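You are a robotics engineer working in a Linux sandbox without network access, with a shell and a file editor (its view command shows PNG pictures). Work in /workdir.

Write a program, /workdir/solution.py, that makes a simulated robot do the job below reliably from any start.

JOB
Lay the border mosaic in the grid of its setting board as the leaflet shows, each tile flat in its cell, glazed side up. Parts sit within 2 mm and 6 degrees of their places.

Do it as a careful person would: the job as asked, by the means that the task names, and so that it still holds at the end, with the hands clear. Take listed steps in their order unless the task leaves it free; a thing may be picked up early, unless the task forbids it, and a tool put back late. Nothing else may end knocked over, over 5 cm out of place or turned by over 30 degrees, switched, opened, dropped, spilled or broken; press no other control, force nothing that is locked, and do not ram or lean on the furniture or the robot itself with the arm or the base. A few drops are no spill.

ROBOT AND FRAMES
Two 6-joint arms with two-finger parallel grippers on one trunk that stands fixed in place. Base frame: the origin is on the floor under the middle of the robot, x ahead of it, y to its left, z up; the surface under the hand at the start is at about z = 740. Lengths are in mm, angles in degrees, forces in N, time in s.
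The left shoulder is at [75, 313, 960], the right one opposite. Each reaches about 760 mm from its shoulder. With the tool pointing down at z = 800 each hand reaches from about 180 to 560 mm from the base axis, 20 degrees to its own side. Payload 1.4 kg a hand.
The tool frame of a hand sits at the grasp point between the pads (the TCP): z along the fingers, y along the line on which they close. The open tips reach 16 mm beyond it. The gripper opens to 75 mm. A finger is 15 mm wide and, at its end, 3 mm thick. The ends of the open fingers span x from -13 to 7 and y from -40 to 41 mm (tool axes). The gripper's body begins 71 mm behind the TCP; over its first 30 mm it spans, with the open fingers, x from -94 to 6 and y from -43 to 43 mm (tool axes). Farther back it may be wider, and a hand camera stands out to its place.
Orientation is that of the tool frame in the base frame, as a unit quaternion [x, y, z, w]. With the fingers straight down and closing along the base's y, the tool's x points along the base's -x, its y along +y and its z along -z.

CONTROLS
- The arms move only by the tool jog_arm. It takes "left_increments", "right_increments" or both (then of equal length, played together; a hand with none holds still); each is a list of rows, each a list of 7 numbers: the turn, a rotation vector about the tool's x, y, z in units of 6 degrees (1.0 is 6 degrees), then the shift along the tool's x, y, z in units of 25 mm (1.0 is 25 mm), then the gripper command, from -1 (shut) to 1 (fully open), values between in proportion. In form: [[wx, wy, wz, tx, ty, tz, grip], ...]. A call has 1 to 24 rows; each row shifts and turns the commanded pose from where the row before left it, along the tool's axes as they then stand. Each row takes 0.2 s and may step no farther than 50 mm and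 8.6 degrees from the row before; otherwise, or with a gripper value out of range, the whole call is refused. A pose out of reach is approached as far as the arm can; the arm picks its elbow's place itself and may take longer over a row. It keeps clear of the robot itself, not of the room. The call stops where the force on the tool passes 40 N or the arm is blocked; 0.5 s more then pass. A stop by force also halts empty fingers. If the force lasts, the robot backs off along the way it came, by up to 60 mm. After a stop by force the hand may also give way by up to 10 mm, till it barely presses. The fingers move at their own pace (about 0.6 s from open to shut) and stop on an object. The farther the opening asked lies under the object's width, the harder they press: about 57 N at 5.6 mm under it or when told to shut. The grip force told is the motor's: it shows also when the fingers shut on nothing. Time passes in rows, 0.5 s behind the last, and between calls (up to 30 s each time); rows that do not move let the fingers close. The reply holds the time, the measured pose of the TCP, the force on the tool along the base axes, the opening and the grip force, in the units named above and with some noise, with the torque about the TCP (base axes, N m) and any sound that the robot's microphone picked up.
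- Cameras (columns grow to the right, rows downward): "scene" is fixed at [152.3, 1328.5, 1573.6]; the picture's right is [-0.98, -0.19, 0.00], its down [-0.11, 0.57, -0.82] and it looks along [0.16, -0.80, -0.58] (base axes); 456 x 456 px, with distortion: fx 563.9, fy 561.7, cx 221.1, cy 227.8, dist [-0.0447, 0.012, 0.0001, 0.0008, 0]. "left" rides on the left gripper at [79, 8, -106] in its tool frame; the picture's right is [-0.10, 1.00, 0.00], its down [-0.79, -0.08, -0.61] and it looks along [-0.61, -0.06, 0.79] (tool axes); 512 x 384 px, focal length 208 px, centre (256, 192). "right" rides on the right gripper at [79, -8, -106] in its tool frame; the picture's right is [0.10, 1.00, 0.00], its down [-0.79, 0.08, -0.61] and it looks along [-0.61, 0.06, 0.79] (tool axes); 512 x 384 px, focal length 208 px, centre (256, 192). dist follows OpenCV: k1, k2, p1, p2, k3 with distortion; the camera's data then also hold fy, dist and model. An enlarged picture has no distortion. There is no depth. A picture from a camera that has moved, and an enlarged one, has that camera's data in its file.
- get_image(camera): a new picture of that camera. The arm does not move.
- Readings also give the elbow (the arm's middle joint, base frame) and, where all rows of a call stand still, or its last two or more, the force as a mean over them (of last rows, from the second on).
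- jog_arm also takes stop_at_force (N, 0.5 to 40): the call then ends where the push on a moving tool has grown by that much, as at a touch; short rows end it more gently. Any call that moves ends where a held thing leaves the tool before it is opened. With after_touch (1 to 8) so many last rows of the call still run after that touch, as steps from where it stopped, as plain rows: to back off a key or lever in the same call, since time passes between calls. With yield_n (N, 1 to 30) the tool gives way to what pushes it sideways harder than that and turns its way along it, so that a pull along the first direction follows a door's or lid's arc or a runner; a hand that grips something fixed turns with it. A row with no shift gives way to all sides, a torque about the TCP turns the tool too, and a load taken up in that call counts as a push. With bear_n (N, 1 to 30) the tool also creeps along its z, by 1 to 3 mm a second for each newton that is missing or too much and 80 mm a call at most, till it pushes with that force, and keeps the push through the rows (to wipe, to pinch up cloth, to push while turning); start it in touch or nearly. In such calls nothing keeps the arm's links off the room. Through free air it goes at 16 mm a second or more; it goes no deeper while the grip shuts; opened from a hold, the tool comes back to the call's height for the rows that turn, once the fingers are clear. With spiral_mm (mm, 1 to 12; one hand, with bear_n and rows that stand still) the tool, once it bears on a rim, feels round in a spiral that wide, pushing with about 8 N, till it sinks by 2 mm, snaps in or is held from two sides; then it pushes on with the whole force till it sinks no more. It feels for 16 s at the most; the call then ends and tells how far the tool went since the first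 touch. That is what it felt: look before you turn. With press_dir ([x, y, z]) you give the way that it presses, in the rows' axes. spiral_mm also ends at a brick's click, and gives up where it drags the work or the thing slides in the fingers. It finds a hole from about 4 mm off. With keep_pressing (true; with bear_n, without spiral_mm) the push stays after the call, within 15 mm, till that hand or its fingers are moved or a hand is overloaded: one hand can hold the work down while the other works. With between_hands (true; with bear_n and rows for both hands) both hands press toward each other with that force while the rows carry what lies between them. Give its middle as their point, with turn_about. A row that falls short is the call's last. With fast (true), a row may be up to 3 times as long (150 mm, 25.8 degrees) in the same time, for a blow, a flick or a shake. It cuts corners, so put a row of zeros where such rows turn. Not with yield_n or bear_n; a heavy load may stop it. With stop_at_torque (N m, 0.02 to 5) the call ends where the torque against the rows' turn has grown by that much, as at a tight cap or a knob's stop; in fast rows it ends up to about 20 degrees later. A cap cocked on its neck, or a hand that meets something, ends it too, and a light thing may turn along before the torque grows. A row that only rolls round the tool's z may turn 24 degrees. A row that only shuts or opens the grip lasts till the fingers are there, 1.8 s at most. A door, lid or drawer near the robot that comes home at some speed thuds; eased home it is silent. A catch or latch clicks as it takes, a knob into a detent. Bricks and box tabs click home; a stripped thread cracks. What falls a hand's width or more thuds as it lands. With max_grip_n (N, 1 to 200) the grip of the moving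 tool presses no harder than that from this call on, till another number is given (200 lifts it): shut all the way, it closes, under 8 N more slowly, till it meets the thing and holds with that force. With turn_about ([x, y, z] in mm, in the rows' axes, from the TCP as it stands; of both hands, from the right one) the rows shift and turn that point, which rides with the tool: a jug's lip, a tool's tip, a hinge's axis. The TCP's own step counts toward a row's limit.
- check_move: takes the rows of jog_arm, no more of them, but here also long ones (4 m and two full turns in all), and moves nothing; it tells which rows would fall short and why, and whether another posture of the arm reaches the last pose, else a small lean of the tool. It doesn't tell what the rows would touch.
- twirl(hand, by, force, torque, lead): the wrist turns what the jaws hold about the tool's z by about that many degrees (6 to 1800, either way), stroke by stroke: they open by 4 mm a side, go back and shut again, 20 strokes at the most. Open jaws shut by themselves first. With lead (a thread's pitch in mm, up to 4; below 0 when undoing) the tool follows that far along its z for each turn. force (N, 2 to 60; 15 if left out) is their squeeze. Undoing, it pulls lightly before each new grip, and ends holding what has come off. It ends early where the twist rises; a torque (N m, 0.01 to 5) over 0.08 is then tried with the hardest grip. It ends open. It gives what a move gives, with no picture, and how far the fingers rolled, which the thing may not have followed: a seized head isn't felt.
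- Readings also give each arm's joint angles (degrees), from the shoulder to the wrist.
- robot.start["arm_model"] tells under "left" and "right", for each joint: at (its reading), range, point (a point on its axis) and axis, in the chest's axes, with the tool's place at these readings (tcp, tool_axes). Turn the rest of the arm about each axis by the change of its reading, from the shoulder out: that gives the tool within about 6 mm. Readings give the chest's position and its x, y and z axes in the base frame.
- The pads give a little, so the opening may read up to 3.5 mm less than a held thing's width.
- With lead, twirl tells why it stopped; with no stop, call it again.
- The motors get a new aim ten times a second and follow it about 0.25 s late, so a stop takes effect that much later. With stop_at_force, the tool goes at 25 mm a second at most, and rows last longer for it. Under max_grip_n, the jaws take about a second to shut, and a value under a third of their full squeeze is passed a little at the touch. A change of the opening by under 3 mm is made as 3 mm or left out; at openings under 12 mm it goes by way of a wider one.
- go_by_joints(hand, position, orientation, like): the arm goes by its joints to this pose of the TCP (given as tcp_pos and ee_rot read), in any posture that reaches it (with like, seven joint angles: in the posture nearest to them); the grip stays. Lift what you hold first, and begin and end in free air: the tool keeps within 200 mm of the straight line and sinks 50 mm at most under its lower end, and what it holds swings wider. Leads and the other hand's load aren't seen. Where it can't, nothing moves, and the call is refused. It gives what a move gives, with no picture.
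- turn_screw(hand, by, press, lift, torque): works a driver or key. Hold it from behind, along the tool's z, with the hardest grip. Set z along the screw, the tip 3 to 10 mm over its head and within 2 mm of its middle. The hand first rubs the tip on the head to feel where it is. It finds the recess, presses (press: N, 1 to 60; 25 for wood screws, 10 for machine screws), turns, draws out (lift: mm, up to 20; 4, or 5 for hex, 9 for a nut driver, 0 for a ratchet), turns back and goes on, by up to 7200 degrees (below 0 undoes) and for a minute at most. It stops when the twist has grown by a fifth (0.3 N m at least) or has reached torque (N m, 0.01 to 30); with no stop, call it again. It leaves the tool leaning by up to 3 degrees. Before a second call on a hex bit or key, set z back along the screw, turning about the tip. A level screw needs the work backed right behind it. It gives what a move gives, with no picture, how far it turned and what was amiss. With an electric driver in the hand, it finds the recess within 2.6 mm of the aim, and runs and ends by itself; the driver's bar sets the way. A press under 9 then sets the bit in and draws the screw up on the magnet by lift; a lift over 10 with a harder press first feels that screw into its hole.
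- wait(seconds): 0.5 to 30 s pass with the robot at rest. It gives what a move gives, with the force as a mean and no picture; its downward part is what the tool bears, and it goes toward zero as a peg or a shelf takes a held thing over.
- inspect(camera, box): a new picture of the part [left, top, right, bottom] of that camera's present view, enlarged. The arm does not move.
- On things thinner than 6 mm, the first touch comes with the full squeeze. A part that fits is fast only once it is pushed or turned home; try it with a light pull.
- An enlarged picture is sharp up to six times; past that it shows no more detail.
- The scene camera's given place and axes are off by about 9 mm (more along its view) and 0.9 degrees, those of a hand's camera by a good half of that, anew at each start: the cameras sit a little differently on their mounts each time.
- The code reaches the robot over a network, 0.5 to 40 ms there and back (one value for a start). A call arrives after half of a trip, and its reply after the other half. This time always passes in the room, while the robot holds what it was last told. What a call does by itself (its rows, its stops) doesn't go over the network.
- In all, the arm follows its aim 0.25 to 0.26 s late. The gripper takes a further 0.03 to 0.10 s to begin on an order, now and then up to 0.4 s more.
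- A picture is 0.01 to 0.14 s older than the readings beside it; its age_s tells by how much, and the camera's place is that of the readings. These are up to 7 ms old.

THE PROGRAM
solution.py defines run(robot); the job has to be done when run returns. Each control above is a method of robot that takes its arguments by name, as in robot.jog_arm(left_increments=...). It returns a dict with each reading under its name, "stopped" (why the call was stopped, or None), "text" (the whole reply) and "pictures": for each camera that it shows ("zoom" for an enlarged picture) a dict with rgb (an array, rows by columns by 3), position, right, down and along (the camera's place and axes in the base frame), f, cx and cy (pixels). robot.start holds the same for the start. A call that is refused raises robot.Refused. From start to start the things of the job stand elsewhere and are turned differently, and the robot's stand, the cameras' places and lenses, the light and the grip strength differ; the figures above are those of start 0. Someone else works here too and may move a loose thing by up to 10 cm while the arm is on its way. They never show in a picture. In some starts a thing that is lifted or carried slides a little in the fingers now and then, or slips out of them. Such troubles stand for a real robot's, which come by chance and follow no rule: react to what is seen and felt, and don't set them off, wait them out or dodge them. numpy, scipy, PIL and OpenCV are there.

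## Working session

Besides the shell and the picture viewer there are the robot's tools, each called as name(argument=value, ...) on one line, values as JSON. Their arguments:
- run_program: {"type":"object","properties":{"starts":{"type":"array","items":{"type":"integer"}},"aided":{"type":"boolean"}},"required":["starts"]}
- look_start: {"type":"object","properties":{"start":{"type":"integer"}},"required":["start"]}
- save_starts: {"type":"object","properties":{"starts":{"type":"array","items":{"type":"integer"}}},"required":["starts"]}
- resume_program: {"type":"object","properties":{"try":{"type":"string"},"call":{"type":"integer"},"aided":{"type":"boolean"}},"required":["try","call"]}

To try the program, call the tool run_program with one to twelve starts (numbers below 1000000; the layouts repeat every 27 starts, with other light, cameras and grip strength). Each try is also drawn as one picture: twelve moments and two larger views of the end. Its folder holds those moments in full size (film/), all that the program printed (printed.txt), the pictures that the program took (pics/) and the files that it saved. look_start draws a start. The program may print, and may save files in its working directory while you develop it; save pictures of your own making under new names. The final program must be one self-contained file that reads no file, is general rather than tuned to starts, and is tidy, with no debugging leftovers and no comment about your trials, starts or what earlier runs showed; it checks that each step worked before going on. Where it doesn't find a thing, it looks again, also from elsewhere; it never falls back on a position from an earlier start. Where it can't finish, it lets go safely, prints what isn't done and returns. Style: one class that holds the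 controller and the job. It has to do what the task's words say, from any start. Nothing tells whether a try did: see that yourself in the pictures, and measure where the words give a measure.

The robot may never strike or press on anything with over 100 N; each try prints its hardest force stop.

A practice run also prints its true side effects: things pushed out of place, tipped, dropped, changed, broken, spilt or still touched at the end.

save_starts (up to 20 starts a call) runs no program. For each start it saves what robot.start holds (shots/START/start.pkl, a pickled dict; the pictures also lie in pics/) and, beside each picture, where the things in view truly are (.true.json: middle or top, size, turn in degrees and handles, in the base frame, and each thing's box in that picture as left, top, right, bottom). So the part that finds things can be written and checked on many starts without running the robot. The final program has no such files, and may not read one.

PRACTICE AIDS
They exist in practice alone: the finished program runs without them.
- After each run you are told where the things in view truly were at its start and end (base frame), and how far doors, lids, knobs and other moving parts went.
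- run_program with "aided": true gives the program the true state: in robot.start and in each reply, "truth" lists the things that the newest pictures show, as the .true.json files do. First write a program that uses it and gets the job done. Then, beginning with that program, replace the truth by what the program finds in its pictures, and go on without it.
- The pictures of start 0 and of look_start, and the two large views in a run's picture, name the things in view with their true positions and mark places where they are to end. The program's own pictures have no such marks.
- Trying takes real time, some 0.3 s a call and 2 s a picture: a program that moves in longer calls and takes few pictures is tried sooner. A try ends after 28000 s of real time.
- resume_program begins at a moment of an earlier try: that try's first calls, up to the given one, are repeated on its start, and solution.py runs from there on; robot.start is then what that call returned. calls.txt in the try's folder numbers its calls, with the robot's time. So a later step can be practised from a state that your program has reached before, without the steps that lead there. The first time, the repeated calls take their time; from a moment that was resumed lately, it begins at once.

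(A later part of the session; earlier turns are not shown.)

```bash
cd /workdir; sed -n 1,400p src/d_ctrl.py
```

```text
# ------------------------------------------------------------------------------------ the job

TABLE_Z = 740.0
MAP_SIZE, MAP_STEP = 300, 5.0
GRIP_FORCE, RUB_FORCE, LANDING_FORCE = 30, 4, 15
ROUNDS_FOR_A_STEP = 50

# How far a tile at a cell may be from a guess at its pose.
TIGHT, LOOSE, WIDE_OPEN = [0.4, 0.4, 0.6, 0.6, 0.6, 0.8], [1.2, 1.2, 1.5, 3, 3, 2], [2.5, 2.5, 2, 4, 4, 4]


class Trouble(Exception):
    """A step didn't work out."""


class MosaicSetter:
    """Drives both arms, keeps track of the board and the tiles, and lays the mosaic."""

    def __init__(self, robot):
        self.robot = robot
        self.arms = [make_arm(robot.start, side) for side in ("left", "right")]
        self.layer = self.board = None
        self.hands, self.board_views = [], []
        self.cells = make_cells()
        self.tiles, self.lost, self.failed_picks = [], [], []
        self.bare = np.zeros((MAP_SIZE, MAP_SIZE), bool)
        self.relief = np.zeros((MAP_SIZE, MAP_SIZE))
        self.map, self.surveys, self.checked = None, 0, {}

    # -------------------------------------------------------------------------------- moving

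    def take_readings(self, arm, reply):
        arm.read, arm.width = read_pose(reply, arm.side), reply[arm.side + "_width"]
        arm.push = reply[arm.side + "_contact_force"][2]
        if arm.load and arm.width < arm.load.grasp.width - 6:
            kind, arm.load = arm.load.kind, None
            self.lost.append((kind.upright, tip_of(true_tool(arm))))
            raise Trouble(f"a {kind.name} slipped out of the fingers")

    def rest(self, arm):
        """Waits till the arm has stopped swaying."""
        for _ in range(6):
            if not arm.swaying:
                return
            before = arm.read
            self.take_readings(arm, self.robot.wait(seconds=0.5))
            arm.swaying = norm(to_vector(inv(before) @ arm.read) * [1, 1, 1, 3, 3, 3]) > 0.7

    def jog(self, arm, steps, **options):
        """Plays steps that are given in the tool's frame, and tells whether the arm could follow them."""
        for first in range(0, len(steps), 24):
            reply = self.robot.jog_arm(**rows_for(arm, steps[first:first + 24]), **options)
            arm.swaying = True
            self.take_readings(arm, reply)
            if reply["stopped"]:
                self.take_readings(arm, self.robot.wait(seconds=1.5))
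                raise Trouble(f"the {arm.side} hand was stopped: {reply['stopped']}")
            if "short by" in reply["text"]:
                return False
        return True

    def move(self, arm, *goals, stride=45, **options):
        return self.jog(arm, steps_through(arm, goals, stride, 8.4), **options)

    def settle(self, arm, goal):
        """Nudges the tool on until the fingertips are where they should be, or have landed on something."""
        for attempt in range(7):
            error = to_vector(inv(true_tool(arm)) @ goal)
            miss = norm(tip_of(goal) - tip_of(true_tool(arm)))
            if miss < 0.8 and norm(error[3:]) < 0.7 or miss < 2 and attempt > 3 or arm.push > LANDING_FORCE:
                return
            self.move(arm, true_tool(arm) @ from_vector(0.75 * error))

    def set_opening(self, arm, opening, **options):
        arm.opening = opening
        self.jog(arm, [np.eye(4)], **options)

    def route(self, arm, goal):
        """Poses that lead the tool to a goal over board and tiles, and turn it only where there is room."""
        def raised(tool):
            swing = (180 - slope(tool)) / 2 if arm.load else 0
            return shift(z=max(self.carry_z + swing - tip_of(tool)[2], 0)) @ tool

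        def in_the_clear(tool):
            offset = tool[:2, 3] - arm.base[:2]
            x, y = arm.base[:2] + unit(offset) * np.clip(norm(offset), 280, 430)
            return pose(tool[:3, :3], [max(x, 290) if abs(y) < 540 else x, y, tool[2, 3]])

        start = true_tool(arm)
        way = [start, raised(start), in_the_clear(raised(start)), in_the_clear(raised(goal)), raised(goal), goal]
        step = to_vector(inv(way[1]) @ way[4])
        if norm(step[:3]) < 80 and norm(step[3:]) < 30:
            del way[2:4]
        return [b for a, b in zip(way, way[1:]) if b is goal or abs(b - a).max() > 0.01]

    def travel(self, arm, goal, tolerance=8):
        for _ in range(2):
            followed = self.move(arm, *self.route(arm, goal), stride=30 if arm.load else 45)
            if followed or norm(to_vector(inv(true_tool(arm)) @ goal)) < tolerance:
                return
        raise Trouble(f"the {arm.side} arm fell short of its goal")

    def park(self, arm):
        self.travel(arm, self.station(arm, 40, 290, 930))

    def turn_to(self, arm):
        """Gets the other arm out of this arm's way."""
        for other in self.arms:
            if other is not arm and norm(other.read[:3, 3] - self.station(other, 40, 290, 930)[:3, 3]) > 60:
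                self.park(other)

    @property
    def table_z(self):
        return TABLE_Z if self.board is None else self.board[2, 3] - BOARD_THICKNESS

    @property
    def carry_z(self):
        return self.table_z + BOARD_THICKNESS + 32

    def station(self, arm, bearing, radius, z, lean=0):
        """A pose that faces away from the arm's foot; bearings count towards the arm's own side."""
        bearing *= np.sign(arm.base[1])
        return hand_pose([*apply(turn("z", bearing), [radius, 0, 0])[:2] + arm.base[:2], z], bearing, lean)

    # -------------------------------------------------------------------------------- looking

    def snap(self, arm, points=None):
        """A picture from the hand's camera, enlarged round some points in the room if these are given."""
        self.rest(arm)
        if points is None:
            picture = self.robot.get_image(camera=arm.side)["pictures"][arm.side]
        else:
            lens = self.robot.start["pictures"][arm.side]
            size = np.array(lens["rgb"].shape[1::-1])
            whole = Record(f=lens["f"], centre=np.array([lens["cx"], lens["cy"]]))
            pixels = np.clip(project(whole, apply(inv(true_tool(arm) @ true_mount(arm)), points)), 0, size)
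            half = size / 2 * np.clip((np.ptp(pixels, axis=0) / size).max(), 1 / 6, 0.9)
            middle = np.clip((pixels.min(0) + pixels.max(0)) / 2, half, size - half)
            box = np.r_[middle - half, middle + half].round().tolist()
            picture = self.robot.inspect(camera=arm.side, box=box)["pictures"]["zoom"]
        view = Record(arm=arm, rgb=picture["rgb"].astype(np.float32), f=picture["f"], width=arm.width,
                      centre=np.array([picture["cx"], picture["cy"]]), read=camera_pose(picture) @ inv(arm.mount))
        view.eye = true_tool(arm, view.read) @ true_mount(arm)
        view.blocked = gripper_mask(view, 2 if points is None else 0.5) | silhouette(view, TRUNK_POINTS)
        return view

    def close_up(self, arm, kind, tile, margin):
        """An enlarged picture of a tile with a margin, without what reaches far behind the fingers."""
        self.rest(arm)
        points = apply(inv(true_tool(arm)) @ tile, prism(inset(kind.outline, -margin), 0, kind.height))
        return self.snap(arm, apply(true_tool(arm), np.maximum(points, [-25 - margin, -np.inf, -np.inf])))

    def calibrate(self):
        """Fits the board's pose and the errors of joints and cameras to all views of the board."""
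        def misses(x):
            self.board = shift(*x[:3]) @ turn("z", x[3])
            left, right = x[4:].reshape(2, -1)
            parts = [[(x[2] - TABLE_Z - BOARD_THICKNESS) / 4], (left - right)[12:] / 0.3]
            for arm, errors in zip(self.arms, (left, right)):
                arm.errors = errors
                parts.append((errors - USUAL_ERRORS) / ERROR_SIZES)
                for point, ray in arm.finger_marks:
                    local = apply(inv(true_mount(arm)), point)
                    parts.append((local[:2] - ray * local[2]) / 0.1)
            for view, seen in self.board_views:
                tool = self.board @ inv(seen) @ inv(true_mount(view.arm))
                parts.append(to_vector(inv(true_tool(view.arm, view.read)) @ tool) / [1, 1, 0.6, 0.2, 0.2, 0.2])
            return np.concatenate(parts)

        guess = np.r_[self.board[:3, 3], heading(self.board[:, 0]), self.arms[0].errors, self.arms[1].errors]
        misses(least_squares(misses, guess, max_nfev=8).x)

    def learn_from(self, view, reach):
        """Calibrates with a whole picture if it shows enough of the grid, and tells whether it does."""
        fit = search_ribs(view, inv(view.eye) @ self.board, reach)
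        if not fit or fit.matched < 200 or fit.share < 0.6:
            return False
        self.board_views.append((view, fit.pose))
        self.calibrate()
        view.eye = true_tool(view.arm, view.read) @ true_mount(view.arm)
        return True

    def find_board(self):
        """Looks round with each hand until one of them has seen the whole grid."""
        for bearings, arm in product([(-15, 35), (-55, 85)], self.arms):
            self.turn_to(arm)
            for bearing in bearings:
                self.travel(arm, self.station(arm, bearing, 300, 940, 5))
                if self.close_in_on_board(self.snap(arm)):
                    return
        raise Trouble("the setting board wasn't found")

    def close_in_on_board(self, view):
        z = TABLE_Z + BOARD_THICKNESS
        for lean in (0, 0, -15, -30, -40, 15):
            points = backproject(view, view.eye, grid_pixels(view), z)[:, :2]
            if len(points) < 150:
                return False
            middle, size, angle = cv2.minAreaRect(points.astype(np.float32))
            arm = min(self.arms, key=lambda arm: norm(arm.base[:2] - middle))
            bearing, distance = heading(middle - arm.base[:2]), norm(middle - arm.base[:2])
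            yaw = bearing + (angle + 90 * (size[0] > size[1]) - bearing + 90) % 180 - 90
            goal = hand_pose([*middle, z], yaw, lean + max(distance - 350, 0) / 4) @ shift(15, 0, -165)
            if joint_room(arm, goal) < 0 or not self.clear_of_trunk(arm, goal):
                continue
            self.turn_to(arm)
            self.travel(arm, goal)
            view = self.snap(arm)
            fit = find_grid(view, view.eye, z)
            if fit:
                self.layer = arm
                self.board = level(view.eye @ fit.pose, z)
                self.board_views.append((view, fit.pose))
                self.calibrate()
                return True
        return False

    def measure_fingers(self, arm, earlier):
        """Finds the open fingertips in the hand's camera; two pictures have to agree on them."""
        view = self.snap(arm, apply(true_tool(arm), [[0, -52, 10], [0, 52, 10]]))
        points = [np.array([5.3, side * (arm.width / 2 + 1.6), 14.7]) for side in (-1, 1)]
        pixels = [finger_apex(view, project(view, apply(inv(arm.mount), point)), 0.1 * view.f) for point in points]
        if all(pixel is not None for pixel in pixels):
            rays = (np.array(pixels) - view.centre) / view.f
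            for other in earlier:
                if abs(rays - other).max() < 0.002:
                    arm.finger_marks = list(zip(points, (rays + other) / 2))
            earlier.append(rays)

    def learn_arm(self, arm, count):
        """Looks at the board in several postures, to learn how far the arm's readings are off."""
        self.turn_to(arm)
        arm.opening = FULL_OPENING
        offset = self.board[:2, 3] - arm.base[:2]
        fingers, taken = [], 0
        for yaw, lean, aside, height in [(0, 15, 0, 110), (35, 5, 0, 90), (80, 0, -40, 60), (60, 25, 40, 80),
                                         (0, 0, 60, 50), (-40, 25, -50, 80), (-80, 0, 30, 60), (0, 0, -60, 50),
                                         (-20, 30, 0, 120), (20, 30, 0, 70)]:
            if taken >= count and arm.finger_marks:
                break
            for back in range(0, 400, 20):
                tip = self.board[:3, 3] + apply(turn("z", heading(offset)), [-back, aside, height + back / 5])
                facing = heading(offset) + yaw * max(1 - back / 400, 0)
                goal = hand_pose(tip + apply(turn("z", facing), [35 - lean, 0, 0]), facing, lean)
                if joint_room(arm, goal) > 8 and norm(tip_of(goal)[:2] - arm.base[:2]) < 480:
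                    break
            if not self.can_look_from(arm, goal):
                continue
            self.travel(arm, goal)
            if not arm.finger_marks:
                self.measure_fingers(arm, fingers)
            view = self.snap(arm)
            taken += self.learn_from(view, 10 if taken > 1 else 30)
        if taken > 1 and arm.finger_marks:
            arm.table_colour = table_colour(view.rgb, gripper_mask(view, 0))
            self.hands.append(arm)

    # -------------------------------------------------------------------------------- the table

    def map_cells(self, points):
        return tuple(np.clip(apply(inv(self.map), points)[:, 1::-1] / MAP_STEP + 0.5, 0, MAP_SIZE - 1).astype(int).T)

    def board_pixels(self, view, margin, bottom=-BOARD_THICKNESS, top=0):
        outline = round_about(inset(rectangle(*BOARD), -margin), 12)
        return silhouette(view, apply(self.board, prism(outline, bottom, top)))

    def known_tiles(self, but=None):
        """The kinds and poses in the room of all laid and loose tiles but one."""
        laid = [(cell.kind, self.board @ cell.tile) for cell in self.cells if cell.tile is not None and cell is not but]
        return laid + [(tile.kind, tile.pose) for tile in self.tiles if tile is not but]

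    def surfaces(self, view):
        board = self.board_pixels(view, 0, 0)
        faces = {"board": board.copy()}
        for kind, place in self.known_tiles():
            faces["board"] &= ~cover(view, kind, place, 2)
        for cell in self.cells:
            if cell.tile is not None and cell.kind.colour in GAUGES:
                top = at_height(inset(cell.kind.outline, 3), cell.kind.height)
                face = silhouette(view, apply(self.board @ cell.tile, top))
                faces[cell.kind.colour] = faces.get(cell.kind.colour, False) | face
        return classify(view, board, faces)

    def forget(self, tile):
        self.tiles = [other for other in self.tiles if other is not tile]

    def lose(self, tile):
        """Notes that a tile has to be searched for round the place where it was."""
        self.forget(tile)
        self.lost.append((tile.kind.upright, tile.pose[:3, 3]))

    def observe(self, view):
        """Updates the loose tiles and the map of the table from a whole picture.

        A tile's range is the distance from which it was seen; a stray, measured from close by, has none.
        """
        def rivals(tile, new):
            return overlap(tile, new) > 100 or tile.kind is new.kind and norm(tile.pose[:2, 3] - new.pose[:2, 3]) < 25

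        def outdated(tile):
            if share_in_view(view, tile) < 1 or norm(tile.pose[:3, 3] - view.eye[:3, 3]) > min(1.1 * tile.range, 400):
                return False
            body = cover(view, tile.kind, tile.pose, 0)
            return masks["table"][body].mean() > 0.5 or any(rivals(tile, new) for new in found)

        masks = self.surfaces(view)
        found = find_tiles(view, masks, self.board_pixels(view, 4), self.table_z)
        self.tiles = [tile for tile in self.tiles if not outdated(tile)]
        earlier, known = self.tiles[:], masks["table"].copy()
        for new in found:
            known |= cover(view, new.kind, new.pose, 6)
            others = [tile for tile in earlier if rivals(tile, new)]
            if all(tile.range > 1.05 * new.range for tile in others):
                for tile in others:
                    self.forget(tile)
                self.tiles.append(new)
        self.bare |= from_above(view, known, self.map, self.bare.shape, MAP_STEP) > 0.9
        self.raise_relief()
        note("observe", view=view, found=[(t.kind.name, t.pose, t.score, t.colour) for t in found])  # debug

    def raise_relief(self):
        """Whatever hides the table behind the board is taken for a steep slope, as the leaflet is."""
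        bare = cv2.morphologyEx(self.bare.astype(np.uint8), cv2.MORPH_CLOSE, np.ones((13, 13)))
        first = MAP_SIZE // 2 + int((BOARD[1] / 2 + 15) / MAP_STEP)
        columns = np.arange(first, MAP_SIZE)
        last_bare = np.maximum.accumulate(np.where(bare[:, first:], columns, 0), axis=1)
        self.relief[:, first:] = np.where(last_bare > 0, (columns - last_bare) * MAP_STEP * 1.8, 0)
        self.relief = cv2.dilate(self.relief, np.ones((7, 3)))

    def survey(self, enough):
        """Looks over the table with both hands until enough() holds; each survey looks from other places."""
        offset = (0, -20, 10, -10)[self.surveys % 4]
        near, far = (300 + 2 * offset, 940, 0), (430, 930, 22)
        self.surveys += 1
        for arm in sorted(self.hands, key=lambda arm: norm(arm.read[:2, 3] - self.board[:2, 3])):
            for bearing, ring in [(-45, near), (-45, far), (-5, far), (-5, near), (35, near), (35, far),
                                  (75, far), (75, near), (115, near), (115, far)]:
                goal = self.station(arm, bearing + offset, *ring)
                if enough():
                    return
                if norm(apply(goal, [0, 0, 220])[:2] - self.board[:2, 3]) < 680 and self.clear_of_trunk(arm, goal):
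                    self.turn_to(arm)
                    arm.opening = FULL_OPENING
                    self.travel(arm, goal)
                    view = self.snap(arm)
                    if self.surveys == 1:
                        self.learn_from(view, 14)
                    self.observe(view)

    def floor(self, points, margin, but=None):
        """The height of what lies under points or within margin of that."""
        floor = self.table_z + self.relief[self.map_cells(points)]
        things = [(rectangle(*BOARD), self.board, 0), (rectangle(*GRID), self.board, RIB_HEIGHT)]
        for outline, frame, height in things + [(kind.outline, at, kind.height) for kind, at in self.known_tiles(but)]:
            if norm(frame[:2, 3] - points[0, :2]) < 150 + abs(outline).max():
                over = outside(outline, frame, points) < margin
                floor[over] = np.maximum(floor[over], frame[2, 3] + height)
        return floor

    def clearance(self, points, margin, but=None):
        """The least height of points over the floor; it is far below zero where they are in the trunk."""
        return -100 if in_trunk(points).any() else (points[:, 2] - self.floor(points, margin, but)).min()

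    def look_from(self, arm, point, yaw, distance):
        """Takes the open hand to a distance from a point, facing about this way; tells whether it could.

        A hand that has to lean far is rolled, since glaze loses its colour in a grazing view.
        """
        leans, facings = (0, 10, -15, 20, -30, 30, -40, 40, 50), (yaw, heading(point - arm.base))
        for lean, facing, roll in product(leans, facings, (90, -90)):
            goal = hand_pose(point, facing, lean) @ turn("z", roll * (lean > 20)) @ shift(-12, 0, -distance)
            sight = np.linspace(point + [0, 0, 30], apply(goal, arm.mount[:3, 3]), 12)
            if self.clearance(sight, 0) > -20 and self.can_look_from(arm, goal):
                self.turn_to(arm)
                arm.opening = FULL_OPENING
                self.travel(arm, goal, 50)
                return True
        return False

    # -------------------------------------------------------------------------------- strays

    def match_near(self, view, masks, kind, near, reach, but=None):
        """The flat pose near a point in which a tile best explains what the known things don't."""
        on_board = self.board_pixels(view, 3)
        expected = masks["table"] | on_board & (masks["board"] | masks["rib"])
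        for other, place in self.known_tiles(but):
            expected |= cover(view, other, place, 2) & masks[other.colour]
        expected |= on_board & ~self.board_pixels(view, -3, 0, PENCIL.height) & masks["black"]
        evidence = np.where(masks[kind.colour], ~expected, np.where(expected, -1, 0.5)) * (view.blocked == 0)
        return match_tile(view, evidence, masks[kind.colour] & ~expected, kind, near, reach)

    def resting(self, kind, place):
        """The pose in which a tile comes to rest on what lies under this place."""
        points = np.concatenate([round_about(kind.outline, 24) * share for share in (0.85, 0.5, 0.2)])
        floor = self.floor(apply(place, at_height(points, 0)), 0)
        z, *slopes = linprog([1, 0, 0], -np.c_[np.ones(len(points)), points], -floor, bounds=(None, None)).x
        pitch, roll = np.degrees(np.arctan(slopes))
        return level(place, z) @ turn("y", -pitch) @ turn("x", roll)
```

```bash
cd /workdir; sed -n 400,760p src/d_ctrl.py
```

```text
    def match_stray(self, view, masks, kind, near, reach):
        """Like match_near, for a tile that may lie on other things, and so nearer to the camera."""
        for limit in (reach, 8, 8):
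            match = self.match_near(view, masks, kind, near, limit)
            ray = apply(match.pose, [0, 0, kind.height]) - view.eye[:3, 3]
            near = match.pose[:3, 3] + ray * (self.resting(kind, match.pose)[2, 3] - near[2]) / ray[2]
        match.score -= self.relief[self.map_cells(near[None])][0] > 30
        return match

    def identify(self, view, kind, near):
        """Which way up a tile lies near a point, and its exact pose."""
        masks, fits = self.surfaces(view), []
        for shape in kind.shapes:
            match = self.match_stray(view, masks, shape, near, 18)
            flips = (0,) if shape.stripe is None else (0, 180)
            for flip, prior in product(flips, (match.pose, self.resting(shape, match.pose))):
                prior = prior @ turn("z", flip)
                spread = errors_in_view(view, prior, 1.5, 3, 3)
                fit = fit_tile([view], shape, prior, spread, 25, self.known_tiles())
                tile = Record(kind=shape, pose=fit.pose, range=0)
                afloat = abs(fit.pose[2, 3] - self.resting(shape, fit.pose)[2, 3])
                tile.merit = (fit.score + 0.5 * match.score + 0.8 * min(match.colour, 0.45)
                              + stripe_merit(view, masks, shape, fit.pose)
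                              - max(afloat - 6, 0) / 20 - max(0.6 - share_in_view(view, tile), 0))
                fits.append(tile)
                log("      hypo", shape.name, flip, float(match.score), float(match.colour), float(fit.score), float(afloat), float(tile.merit), to_vector(inv(level(prior, self.table_z)) @ fit.pose))  # debug
        return max(fits, key=lambda tile: tile.merit)

    def search(self, kind, point):
        """Finds a tile that has fallen or tumbled round a point; if it is nearly in a cell, it stays there."""
        ruled_out = []
        for x, y in ((0, 0), (75, 75), (-75, -75), (75, -75), (-75, 75)):
            spot = np.array([point[0] + x, point[1] + y, self.table_z])
            near_board = outside(rectangle(*BOARD), self.board, spot) < 120
            arm = self.layer if near_board or norm(spot - self.layer.base) < 540 else self.nearest_hand(spot)
            if not self.look_from(arm, spot, heading(spot - arm.base), 140):
                continue
            view = self.snap(arm)
            for match in ruled_out:
                view.blocked |= cover(view, match.kind, match.pose, 2)
            masks = self.surfaces(view)
            match = max((self.match_stray(view, masks, shape, spot + [0, 0, rise], 120) for shape, rise
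                         in product(kind.shapes, (0, 29) if near_board else (0,))), key=lambda match: match.score)
            note("search", view=view, kind=kind, spot=spot, shape=match.kind, pose=match.pose, **STATE(self))  # debug
            log("SEARCH", kind.name, spot, match.kind.name, to_vector(match.pose)[[0, 1, 2, 5]], float(match.score))  # debug
            top = apply(match.pose, [0, 0, match.kind.height])
            if match.score < 0.38 or not self.look_from(arm, top, heading(top - arm.base) + 0.4 * x, 35):
                continue
            view = self.snap(arm, apply(match.pose, prism(inset(match.kind.outline, -22), 0, 10)))
            tile = self.identify(view, kind, match.pose[:3, 3])
            note("identify", view=view, kind=kind, near=match.pose[:3, 3], shape=tile.kind, pose=tile.pose, **STATE(self))  # debug
            log("FOUND", tile.kind.name, tile.pose[:3, 3], heading(tile.pose[:, 0]), float(slope(tile.pose)), float(tile.merit))  # debug
            if tile.merit > 1.05:
                return self.take_in(tile, view.eye[:3, 3])
            if match.score < 0.75:
                ruled_out.append(match)
        raise Trouble(f"a {kind.name} has gone missing")

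    def take_in(self, tile, eye):
        """Files a stray that was seen from the point eye: at a cell, or as a loose tile."""
        place = inv(self.board) @ tile.pose
        for cell in self.cells:
            if cell.kind is tile.kind and cell.tile is None:
                if overhang(cell.kind, inv(nearest_turn(cell.kind, cell.pose, place)) @ place) < 6:
                    cell.tile, cell.handled = place, True
                    return
        if slope(tile.pose) < 4:
            tile.pose = level(tile.pose, tile.pose[2, 3])
        lowest = apply(tile.pose, tile.kind.foot)[:, 2].min()
        if lowest < self.table_z + 8:
            ray = tile.pose[:3, 3] - eye
            tile.pose = shift(*ray * (self.table_z - lowest) / ray[2]) @ tile.pose
        self.tiles.append(tile)

    # -------------------------------------------------------------------------------- planning

    def nearest_hand(self, point):
        return min(self.hands, key=lambda arm: norm(point - arm.base))

    def clear_of_trunk(self, arm, tool):
        """Whether the arm can come to a pose without meeting the robot's body; near it, the robot is asked."""
        x, y, _ = apply(tool, arm.wrist)
        if x > 300 or abs(y) > 580:
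            return True
        key = (arm.side, *tool.round(2).ravel())
        if key not in self.checked and (x > 185 or abs(y) > 460 or tool[2, 3] > 850):
            deeper = shift(-3, 0, -3) @ tool
            reply = self.robot.check_move(**rows_for(arm, steps_through(arm, self.route(arm, deeper), 150, 30)[:24]))
            self.checked[key] = "body" not in reply["text"]
        return self.checked.get(key, False)

    def reaches(self, arm, tool):
        """Whether the arm's joints let it work in this pose and come to it from above."""
        return joint_room(arm, tool) > 5 and joint_room(arm, shift(z=self.carry_z - tip_of(tool)[2]) @ tool) > 2

    def can_look_from(self, arm, tool):
        return (joint_room(arm, tool) > 4 and self.clearance(apply(tool, gripper_points(FULL_OPENING)), 5) > 5
                and self.clear_of_trunk(arm, tool))

    def posture_at(self, cell, tip, turns):
        """The most upright pose, turned in one of these ways, that has the fingertips at tip and a cell in sight."""
        def hidden(tool):
            return in_trunk(np.linspace(corners, apply(tool, arm.mount[:3, 3]), 20)).any(0).sum()

        arm, corners = self.layer, apply(self.board @ cell.pose, cell.kind.foot)
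        options = [hand_pose(tip, heading(-true_tool(arm)[:, 0]) + angle, lean)
                   for lean, angle in product((0, 15, -15, 30, -30, -40), turns)]
        return next((tool for tool in sorted(options, key=hidden) if self.can_look_from(arm, tool)), None)

    def opening_for(self, place, grasp, tile):
        """How far the fingers have room to open round a tile, if at all; a stray's place is known more closely."""
        tool = place @ grasp.pose
        if self.clearance(apply(tool, grasp.opened), 4, tile) > 2:
            return grasp.opening
        return grasp.width + 7 if not tile.range and self.clearance(apply(tool, grasp.loosened), 1.5, tile) > 0 else 0

    def can_pick(self, arm, place, grasp, tile):
        tool = place @ grasp.pose
        return self.reaches(arm, tool) and self.opening_for(place, grasp, tile) and self.clear_of_trunk(arm, tool)

    def ways_to_lay(self, kind):
        """For each grasp, the free cells in which the fingers have room to let go of the tile.

        The hand leans little more than it has to, save near the trunk.
        """
        ways = []
        for grasp, cell, angle in product(GRASPS[kind.name], self.cells, kind.turns):
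            if cell.kind is kind and cell.tile is None:
                target = cell.pose @ turn("z", angle)
                tool = self.board @ target @ grasp.pose
                if self.reaches(self.layer, tool) and self.clearance(apply(tool, grasp.loosened), 1.5) > -6:
                    ways.append(Record(grasp=grasp, cell=cell, target=target, tool=tool, lean=abs(grasp.lean)))
        return [way for way in ways if way.lean <= 20 or (self.board @ way.target)[0, 3] < 200
                or way.lean <= min(other.lean for other in ways if other.cell is way.cell) + 10]

    def best_way(self, place, tile, ways):
        """The best of these ways for a tile that lies at this place."""
        if tile.kind is tile.kind.upright and norm(place[:2, 3] - self.layer.base[:2]) < 620:
            for _, group in groupby(ways, key=lambda way: id(way.grasp)):
                group = list(group)
                if self.can_pick(self.layer, place, group[0].grasp, tile):
                    for way in group:
                        if self.clear_of_trunk(self.layer, way.tool):
                            return way
        return None

    def room(self, points, but):
        """How far points on the table are from its edges, from the board and from all loose tiles but one."""
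        bare = cv2.morphologyEx(self.bare.astype(np.uint8), cv2.MORPH_CLOSE, np.ones((3, 3)))
        gap = np.minimum(cv2.distanceTransform(bare, cv2.DIST_L2, 5)[self.map_cells(points)] * MAP_STEP - 8,
                         outside(rectangle(*BOARD), self.board, points) - 8)
        for other in self.tiles:
            if other is not but:
                gap = np.minimum(gap, outside(other.kind.outline, other.pose, points))
        return gap

    def free_places(self, tile, arms, gap=15):
        """Poses on the bare table with a gap round this tile; those that these arms reach easily come first."""
        steps = np.arange(0, MAP_SIZE * MAP_STEP, 10)
        spots = apply(self.map, at_height(np.array(list(product(steps, steps))), 0))
        distances = np.array([norm(spots[:, :2] - arm.base[:2], axis=1) for arm in arms])
        effort = norm(spots - tile.pose[:3, 3], axis=1) / 4 + np.maximum(abs(distances - 340) - 80, 0).sum(0)
        good = (self.room(spots, tile) > 15 + gap) & (abs(distances - 420) < 200).all(0)
        good &= (spots[:, 0] > 260) | (abs(spots[:, 1]) > 540)
        spots, places = spots[good][np.argsort(effort[good])], []
        while len(spots) and len(places) < 500:
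            options = (shift(*spots[0]) @ turn("z", heading(tile.pose[:, 0]) + angle)
                       for angle in sorted(range(-150, 181, 30), key=abs))
            places += [place for place in options if self.room(apply(place, tile.kind.rim), tile).min() > gap]
            spots = spots[norm(spots - spots[0], axis=1) > 18]
        return places

    def plan_ferry(self, tile, ways):
        """An arm, a grasp and a place to put a tile down at, from where it can be laid or at least taken over."""
        def serves(place, choice):
            if choice:
                return self.best_way(place, tile, choice)
            return any(self.can_pick(self.layer, place, grasp, tile) for grasp in grasps)

        grasps = GRASPS[tile.kind.name]
        picks = [(arm, grasp) for grasp, arm in product(grasps, self.hands)
                 if self.can_pick(arm, tile.pose, grasp, tile)]
        plain = [way for way in ways if way.grasp.cost < ways[0].grasp.cost + 1]
        wishes = [(15, plain), (15, ways), (8, ways)] + [(8, None)] * (not serves(tile.pose, None))
        for (gap, choice), arm in product(wishes, sorted(self.hands, key=lambda arm: arm is not self.layer)):
            holds = [grasp for hand, grasp in picks if hand is arm]
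            for place in self.free_places(tile, [arm, self.layer], gap) if holds else ():
                grasp = next((grasp for grasp in holds if self.can_pick(arm, place, grasp, tile)), None)
                if grasp and all(serves(place @ turn("z", error), choice) for error in (-8, 8)):
                    return arm, grasp, place
        return None

    def plan_roll(self, tile):
        """An arm, a grasp and a pose in which to put down a tile that isn't upright, so that it tips over."""
        grasps = sorted(GRASPS[tile.kind.name], key=lambda grasp: grasp.cost - 3 * grasp.height)
        places = [place for place in self.free_places(tile, [self.nearest_hand(tile.pose[:3, 3])])
                  if self.room(apply(place @ shift(y=-tile.kind.height), tile.kind.rim), tile).min() > 15]
        for grasp, arm, angle in product(grasps, self.hands, tile.kind.turns):
            tipped = tile.kind.tipped @ turn("z", angle)
            lowest = apply(tipped @ grasp.pose, grasp.loosened)[:, 2].min()
            if lowest > -3 and self.can_pick(arm, tile.pose, grasp, tile):
                for place in places:
                    tool = place @ tipped @ grasp.pose
                    if (self.reaches(arm, tool) and self.clearance(apply(tool, grasp.loosened), 8, tile) > -3
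                            and self.clear_of_trunk(arm, tool)):
                        return arm, grasp, place @ tipped
        return None

    def plan_drag(self, tile):
        """An arm, a pose with its fingertips on a tile, and a stroke that draws it into reach and into the clear.

        Where the hand leans too far for its pads to touch the tile's top, the fingers hook over its edge.
        """
        def cost(stroke):
            gaps = self.room((rim + np.linspace(0.2, 1, 9)[:, None, None] * stroke).reshape(-1, 3), tile)
            gaps, rolling = gaps.reshape(9, -1).min(1), abs(stroke @ tile.pose[:3, 1]) * (tile.kind is PENCIL)
            return (max(abs(norm((top + stroke - arm.base)[:2]) - 370) - 90, 0) + 0.2 * (norm(stroke) + rolling)
                    + 2 * np.maximum(3 - gaps, 0).sum() + 2 * max(20 - gaps[-1], 0))

        face = tile.pose @ shift(z=tile.kind.height)
        top, rim, points = face[:3, 3], apply(face, tile.kind.rim), gripper_points(0)
        arm = self.nearest_hand(top)
        spots = apply(face, at_height(0.6 * round_about(inset(tile.kind.outline, 4), 2), 0))
        touches = list(product([top, *spots[np.argsort(norm(spots - arm.base, axis=1))]], (0, 20, -20, 35, -35)))
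        strokes = (apply(turn("z", angle), [length, 0, 0]) for angle, length
                   in product(range(0, 360, 15), (40, 75, 110, 150)))
        for stroke in sorted(strokes, key=cost)[:20]:
            hooks = list(product([rim[(unit(top - rim) @ stroke).argmax()]], (45, -45, 50, 55, 60, 65)))
            for (spot, lean), facing, roll in product(touches + hooks, (1, 0.5, 0), (90, -90)):
                tool = hand_pose(spot, facing * heading(top - arm.base), lean) @ turn("z", roll)
                path = [shift(*share * stroke) @ tool for share in np.linspace(0, 1, 5)]
                if all(self.reaches(arm, step) and self.clearance(apply(step, points), 3, tile) > 2
                       for step in path) and all(self.clear_of_trunk(arm, step) for step in path[::2]):
                    return arm, tool, stroke
        raise Trouble(f"a {tile.kind.name} is out of reach")

    # -------------------------------------------------------------------------------- handling

    def approach(self, arm, tile, hover):
        """Brings the tool to a pose that is given in a loose tile's frame, and finds the tile's exact place."""
        self.turn_to(arm)
        for _ in range(3):
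            self.travel(arm, tile.pose @ hover)
            if not tile.range:
                return
            view = self.close_up(arm, tile.kind, tile.pose, 18)
            match = self.match_near(view, self.surfaces(view), tile.kind, tile.pose[:3, 3], 18, tile)
            log("   match", match.pose[:2, 3] - tile.pose[:2, 3], float(match.score), float(match.colour))  # debug
            note("match", view=view, kind=tile.kind, pose=match.pose)  # debug
            if match.score < 0.5:
                self.lose(tile)
                raise Trouble(f"the {tile.kind.name} isn't where it was")
            tile.pose = nearest_turn(match.kind, match.pose, tile.pose)
            if norm(tip_of(tile.pose @ hover)[:2] - tip_of(true_tool(arm))[:2]) < 7:
                return

    def locate(self, arm, tile):
        """Measures a loose tile's pose from close by, and tells whether its edges showed well enough for that."""
        view, flat = self.close_up(arm, tile.kind, tile.pose, 6), slope(tile.pose) < 1
        spread = errors_in_view(view, tile.pose, 1.2 if tile.range else 2, 2.5, 0.3 if flat else 2)
        fit = fit_tile([view], tile.kind, tile.pose, spread, 20)
        note("locate", view=view, kind=tile.kind, prior=tile.pose, fit=fit.pose, table=self.table_z)  # debug
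        log("   locate", to_vector(inv(tile.pose) @ fit.pose), fit.score)  # debug
        if fit.score > 0.25:
            tile.pose = level(fit.pose, fit.pose[2, 3]) if flat else fit.pose
        return fit.score > 0.25

    def pick(self, arm, tile, grasp):
        """Takes a loose tile by its sides."""
        above = shift(z=tile.kind.height + 9 - grasp.height) @ grasp.pose
        self.failed_picks.append(tile.pose[:3, 3])
        arm.opening = opening = self.opening_for(tile.pose, grasp, tile)
        self.approach(arm, tile, above)
        if not self.locate(arm, tile):
            self.lose(tile)
            raise Trouble(f"the {tile.kind.name} doesn't lie as it should")
        goal = tile.pose @ grasp.pose
        if joint_room(arm, goal) < 2:
            tile.pose, tile.range = shift(z=max(self.table_z - tile.pose[2, 3], 0)) @ tile.pose, 0
            self.failed_picks.pop()
            raise Trouble(f"the {tile.kind.name} needs another grasp")
        if opening < grasp.opening:
            self.settle(arm, tile.pose @ shift(z=-5) @ above)
        else:
            self.move(arm, tile.pose @ above, stride=8)
        self.move(arm, goal, stride=8)
        if tile.kind.stripe is not None and tip_of(goal)[2] < self.table_z + 17:
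            self.touch_down(arm)
            felt = apply(true_tool(arm), finger_corners(opening, 1)[0])[:, 2].min() - tile.pose[2, 3]
            log("   felt", float(felt))  # debug
            goal = shift(z=np.clip(felt + 0.5, -6, 6)) @ goal
            self.move(arm, shift(z=3) @ goal, stride=8)
        self.settle(arm, goal)
        if norm(tip_of(goal) - tip_of(true_tool(arm))) < 2.5:
            self.set_opening(arm, 0, max_grip_n=GRIP_FORCE)
        log("   gripped", arm.width, "of", float(grasp.width), to_vector(inv(goal) @ true_tool(arm)))  # debug
        if not -2.2 < arm.width - grasp.width < 0.4:
            self.lose(tile)
            self.let_go(arm, opening)
            raise Trouble(f"the {tile.kind.name} wasn't gripped by its sides")
        self.failed_picks.pop()
        self.forget(tile)
        held = shift(*apply(inv(true_tool(arm)), goal[:3, 3]) * [1, 0, 1]) @ inv(grasp.pose)
        arm.load = Record(kind=tile.kind, grasp=grasp, origin=tile.pose, gripped=held, pose=held)

    def let_go(self, arm, opening, back=0):
        arm.load = None
        self.set_opening(arm, opening)
        tool = true_tool(arm)
        drawn = shift(*-back * tool[:2, 2]) @ tool
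        self.move(arm, *[drawn] * (back > 0), shift(z=20) @ drawn, stride=10)

    def bear_down(self, arm, steps):
        self.jog(arm, steps, bear_n=RUB_FORCE, press_dir=(-true_tool(arm)[2, :3]).tolist(), keep_pressing=True)

    def touch_down(self, arm):
        """Lowers the tool till it rests on something."""
        for _ in range(4):
            before = arm.read[2, 3]
            self.bear_down(arm, [np.eye(4)] * 8)
            log("   touch", tip_of(true_tool(arm)), SPY.last[arm.side + "_contact_force"])  # debug
            if before - arm.read[2, 3] < 0.5:
                return

    def put_down(self, arm, place):
        """Sets the held tile down; one that is tilted falls flat as the fingers draw back from under it."""
        load, tilted = arm.load, bool(slope(place) > 1)
        self.travel(arm, shift(z=18) @ place @ load.grasp.pose)
        self.move(arm, shift(z=9) @ place @ load.grasp.pose, stride=5)
        self.touch_down(arm)
        tile = Record(kind=load.kind, pose=place, range=np.inf)
        if tilted or load.kind is not load.kind.upright or place[2, 3] > self.table_z + 10:
            self.lose(tile)
        else:
            self.tiles.append(tile)
        self.let_go(arm, min(load.grasp.width + (6 if tilted else 10), FULL_OPENING), 30 * tilted)

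    def rub(self, arm, stroke, stride):
        """Sets the shut fingertips down on what lies just under them and draws it along."""
        self.touch_down(arm)
        goal = tip_of(true_tool(arm)) + stroke
        for _ in range(5):
            left = (goal - tip_of(true_tool(arm))) * [1, 1, 0]
            if left @ unit(stroke) < 0.5 * stride:
                break
            steps = steps_through(arm, [shift(*left + 2 * unit(left)) @ true_tool(arm)], stride, 8)
            self.bear_down(arm, [np.eye(4)] * 2 + steps)
            log("   rub to", tip_of(true_tool(arm)), SPY.last[arm.side + "_contact_force"])  # debug
        self.move(arm, shift(z=20) @ true_tool(arm), stride=10)

    def drag(self, tile):
        """Draws a tile that can't be gripped over the table."""
        self.failed_picks.append(tile.pose[:3, 3])
        arm, tool, stroke = self.plan_drag(tile)
        log("DRAG", arm.side, 180 - slope(tool), stroke)  # debug
        touch = inv(tile.pose) @ tool
        arm.opening = 40
        self.approach(arm, tile, shift(z=30) @ touch)
        self.locate(arm, tile)
        self.set_opening(arm, 0)
```

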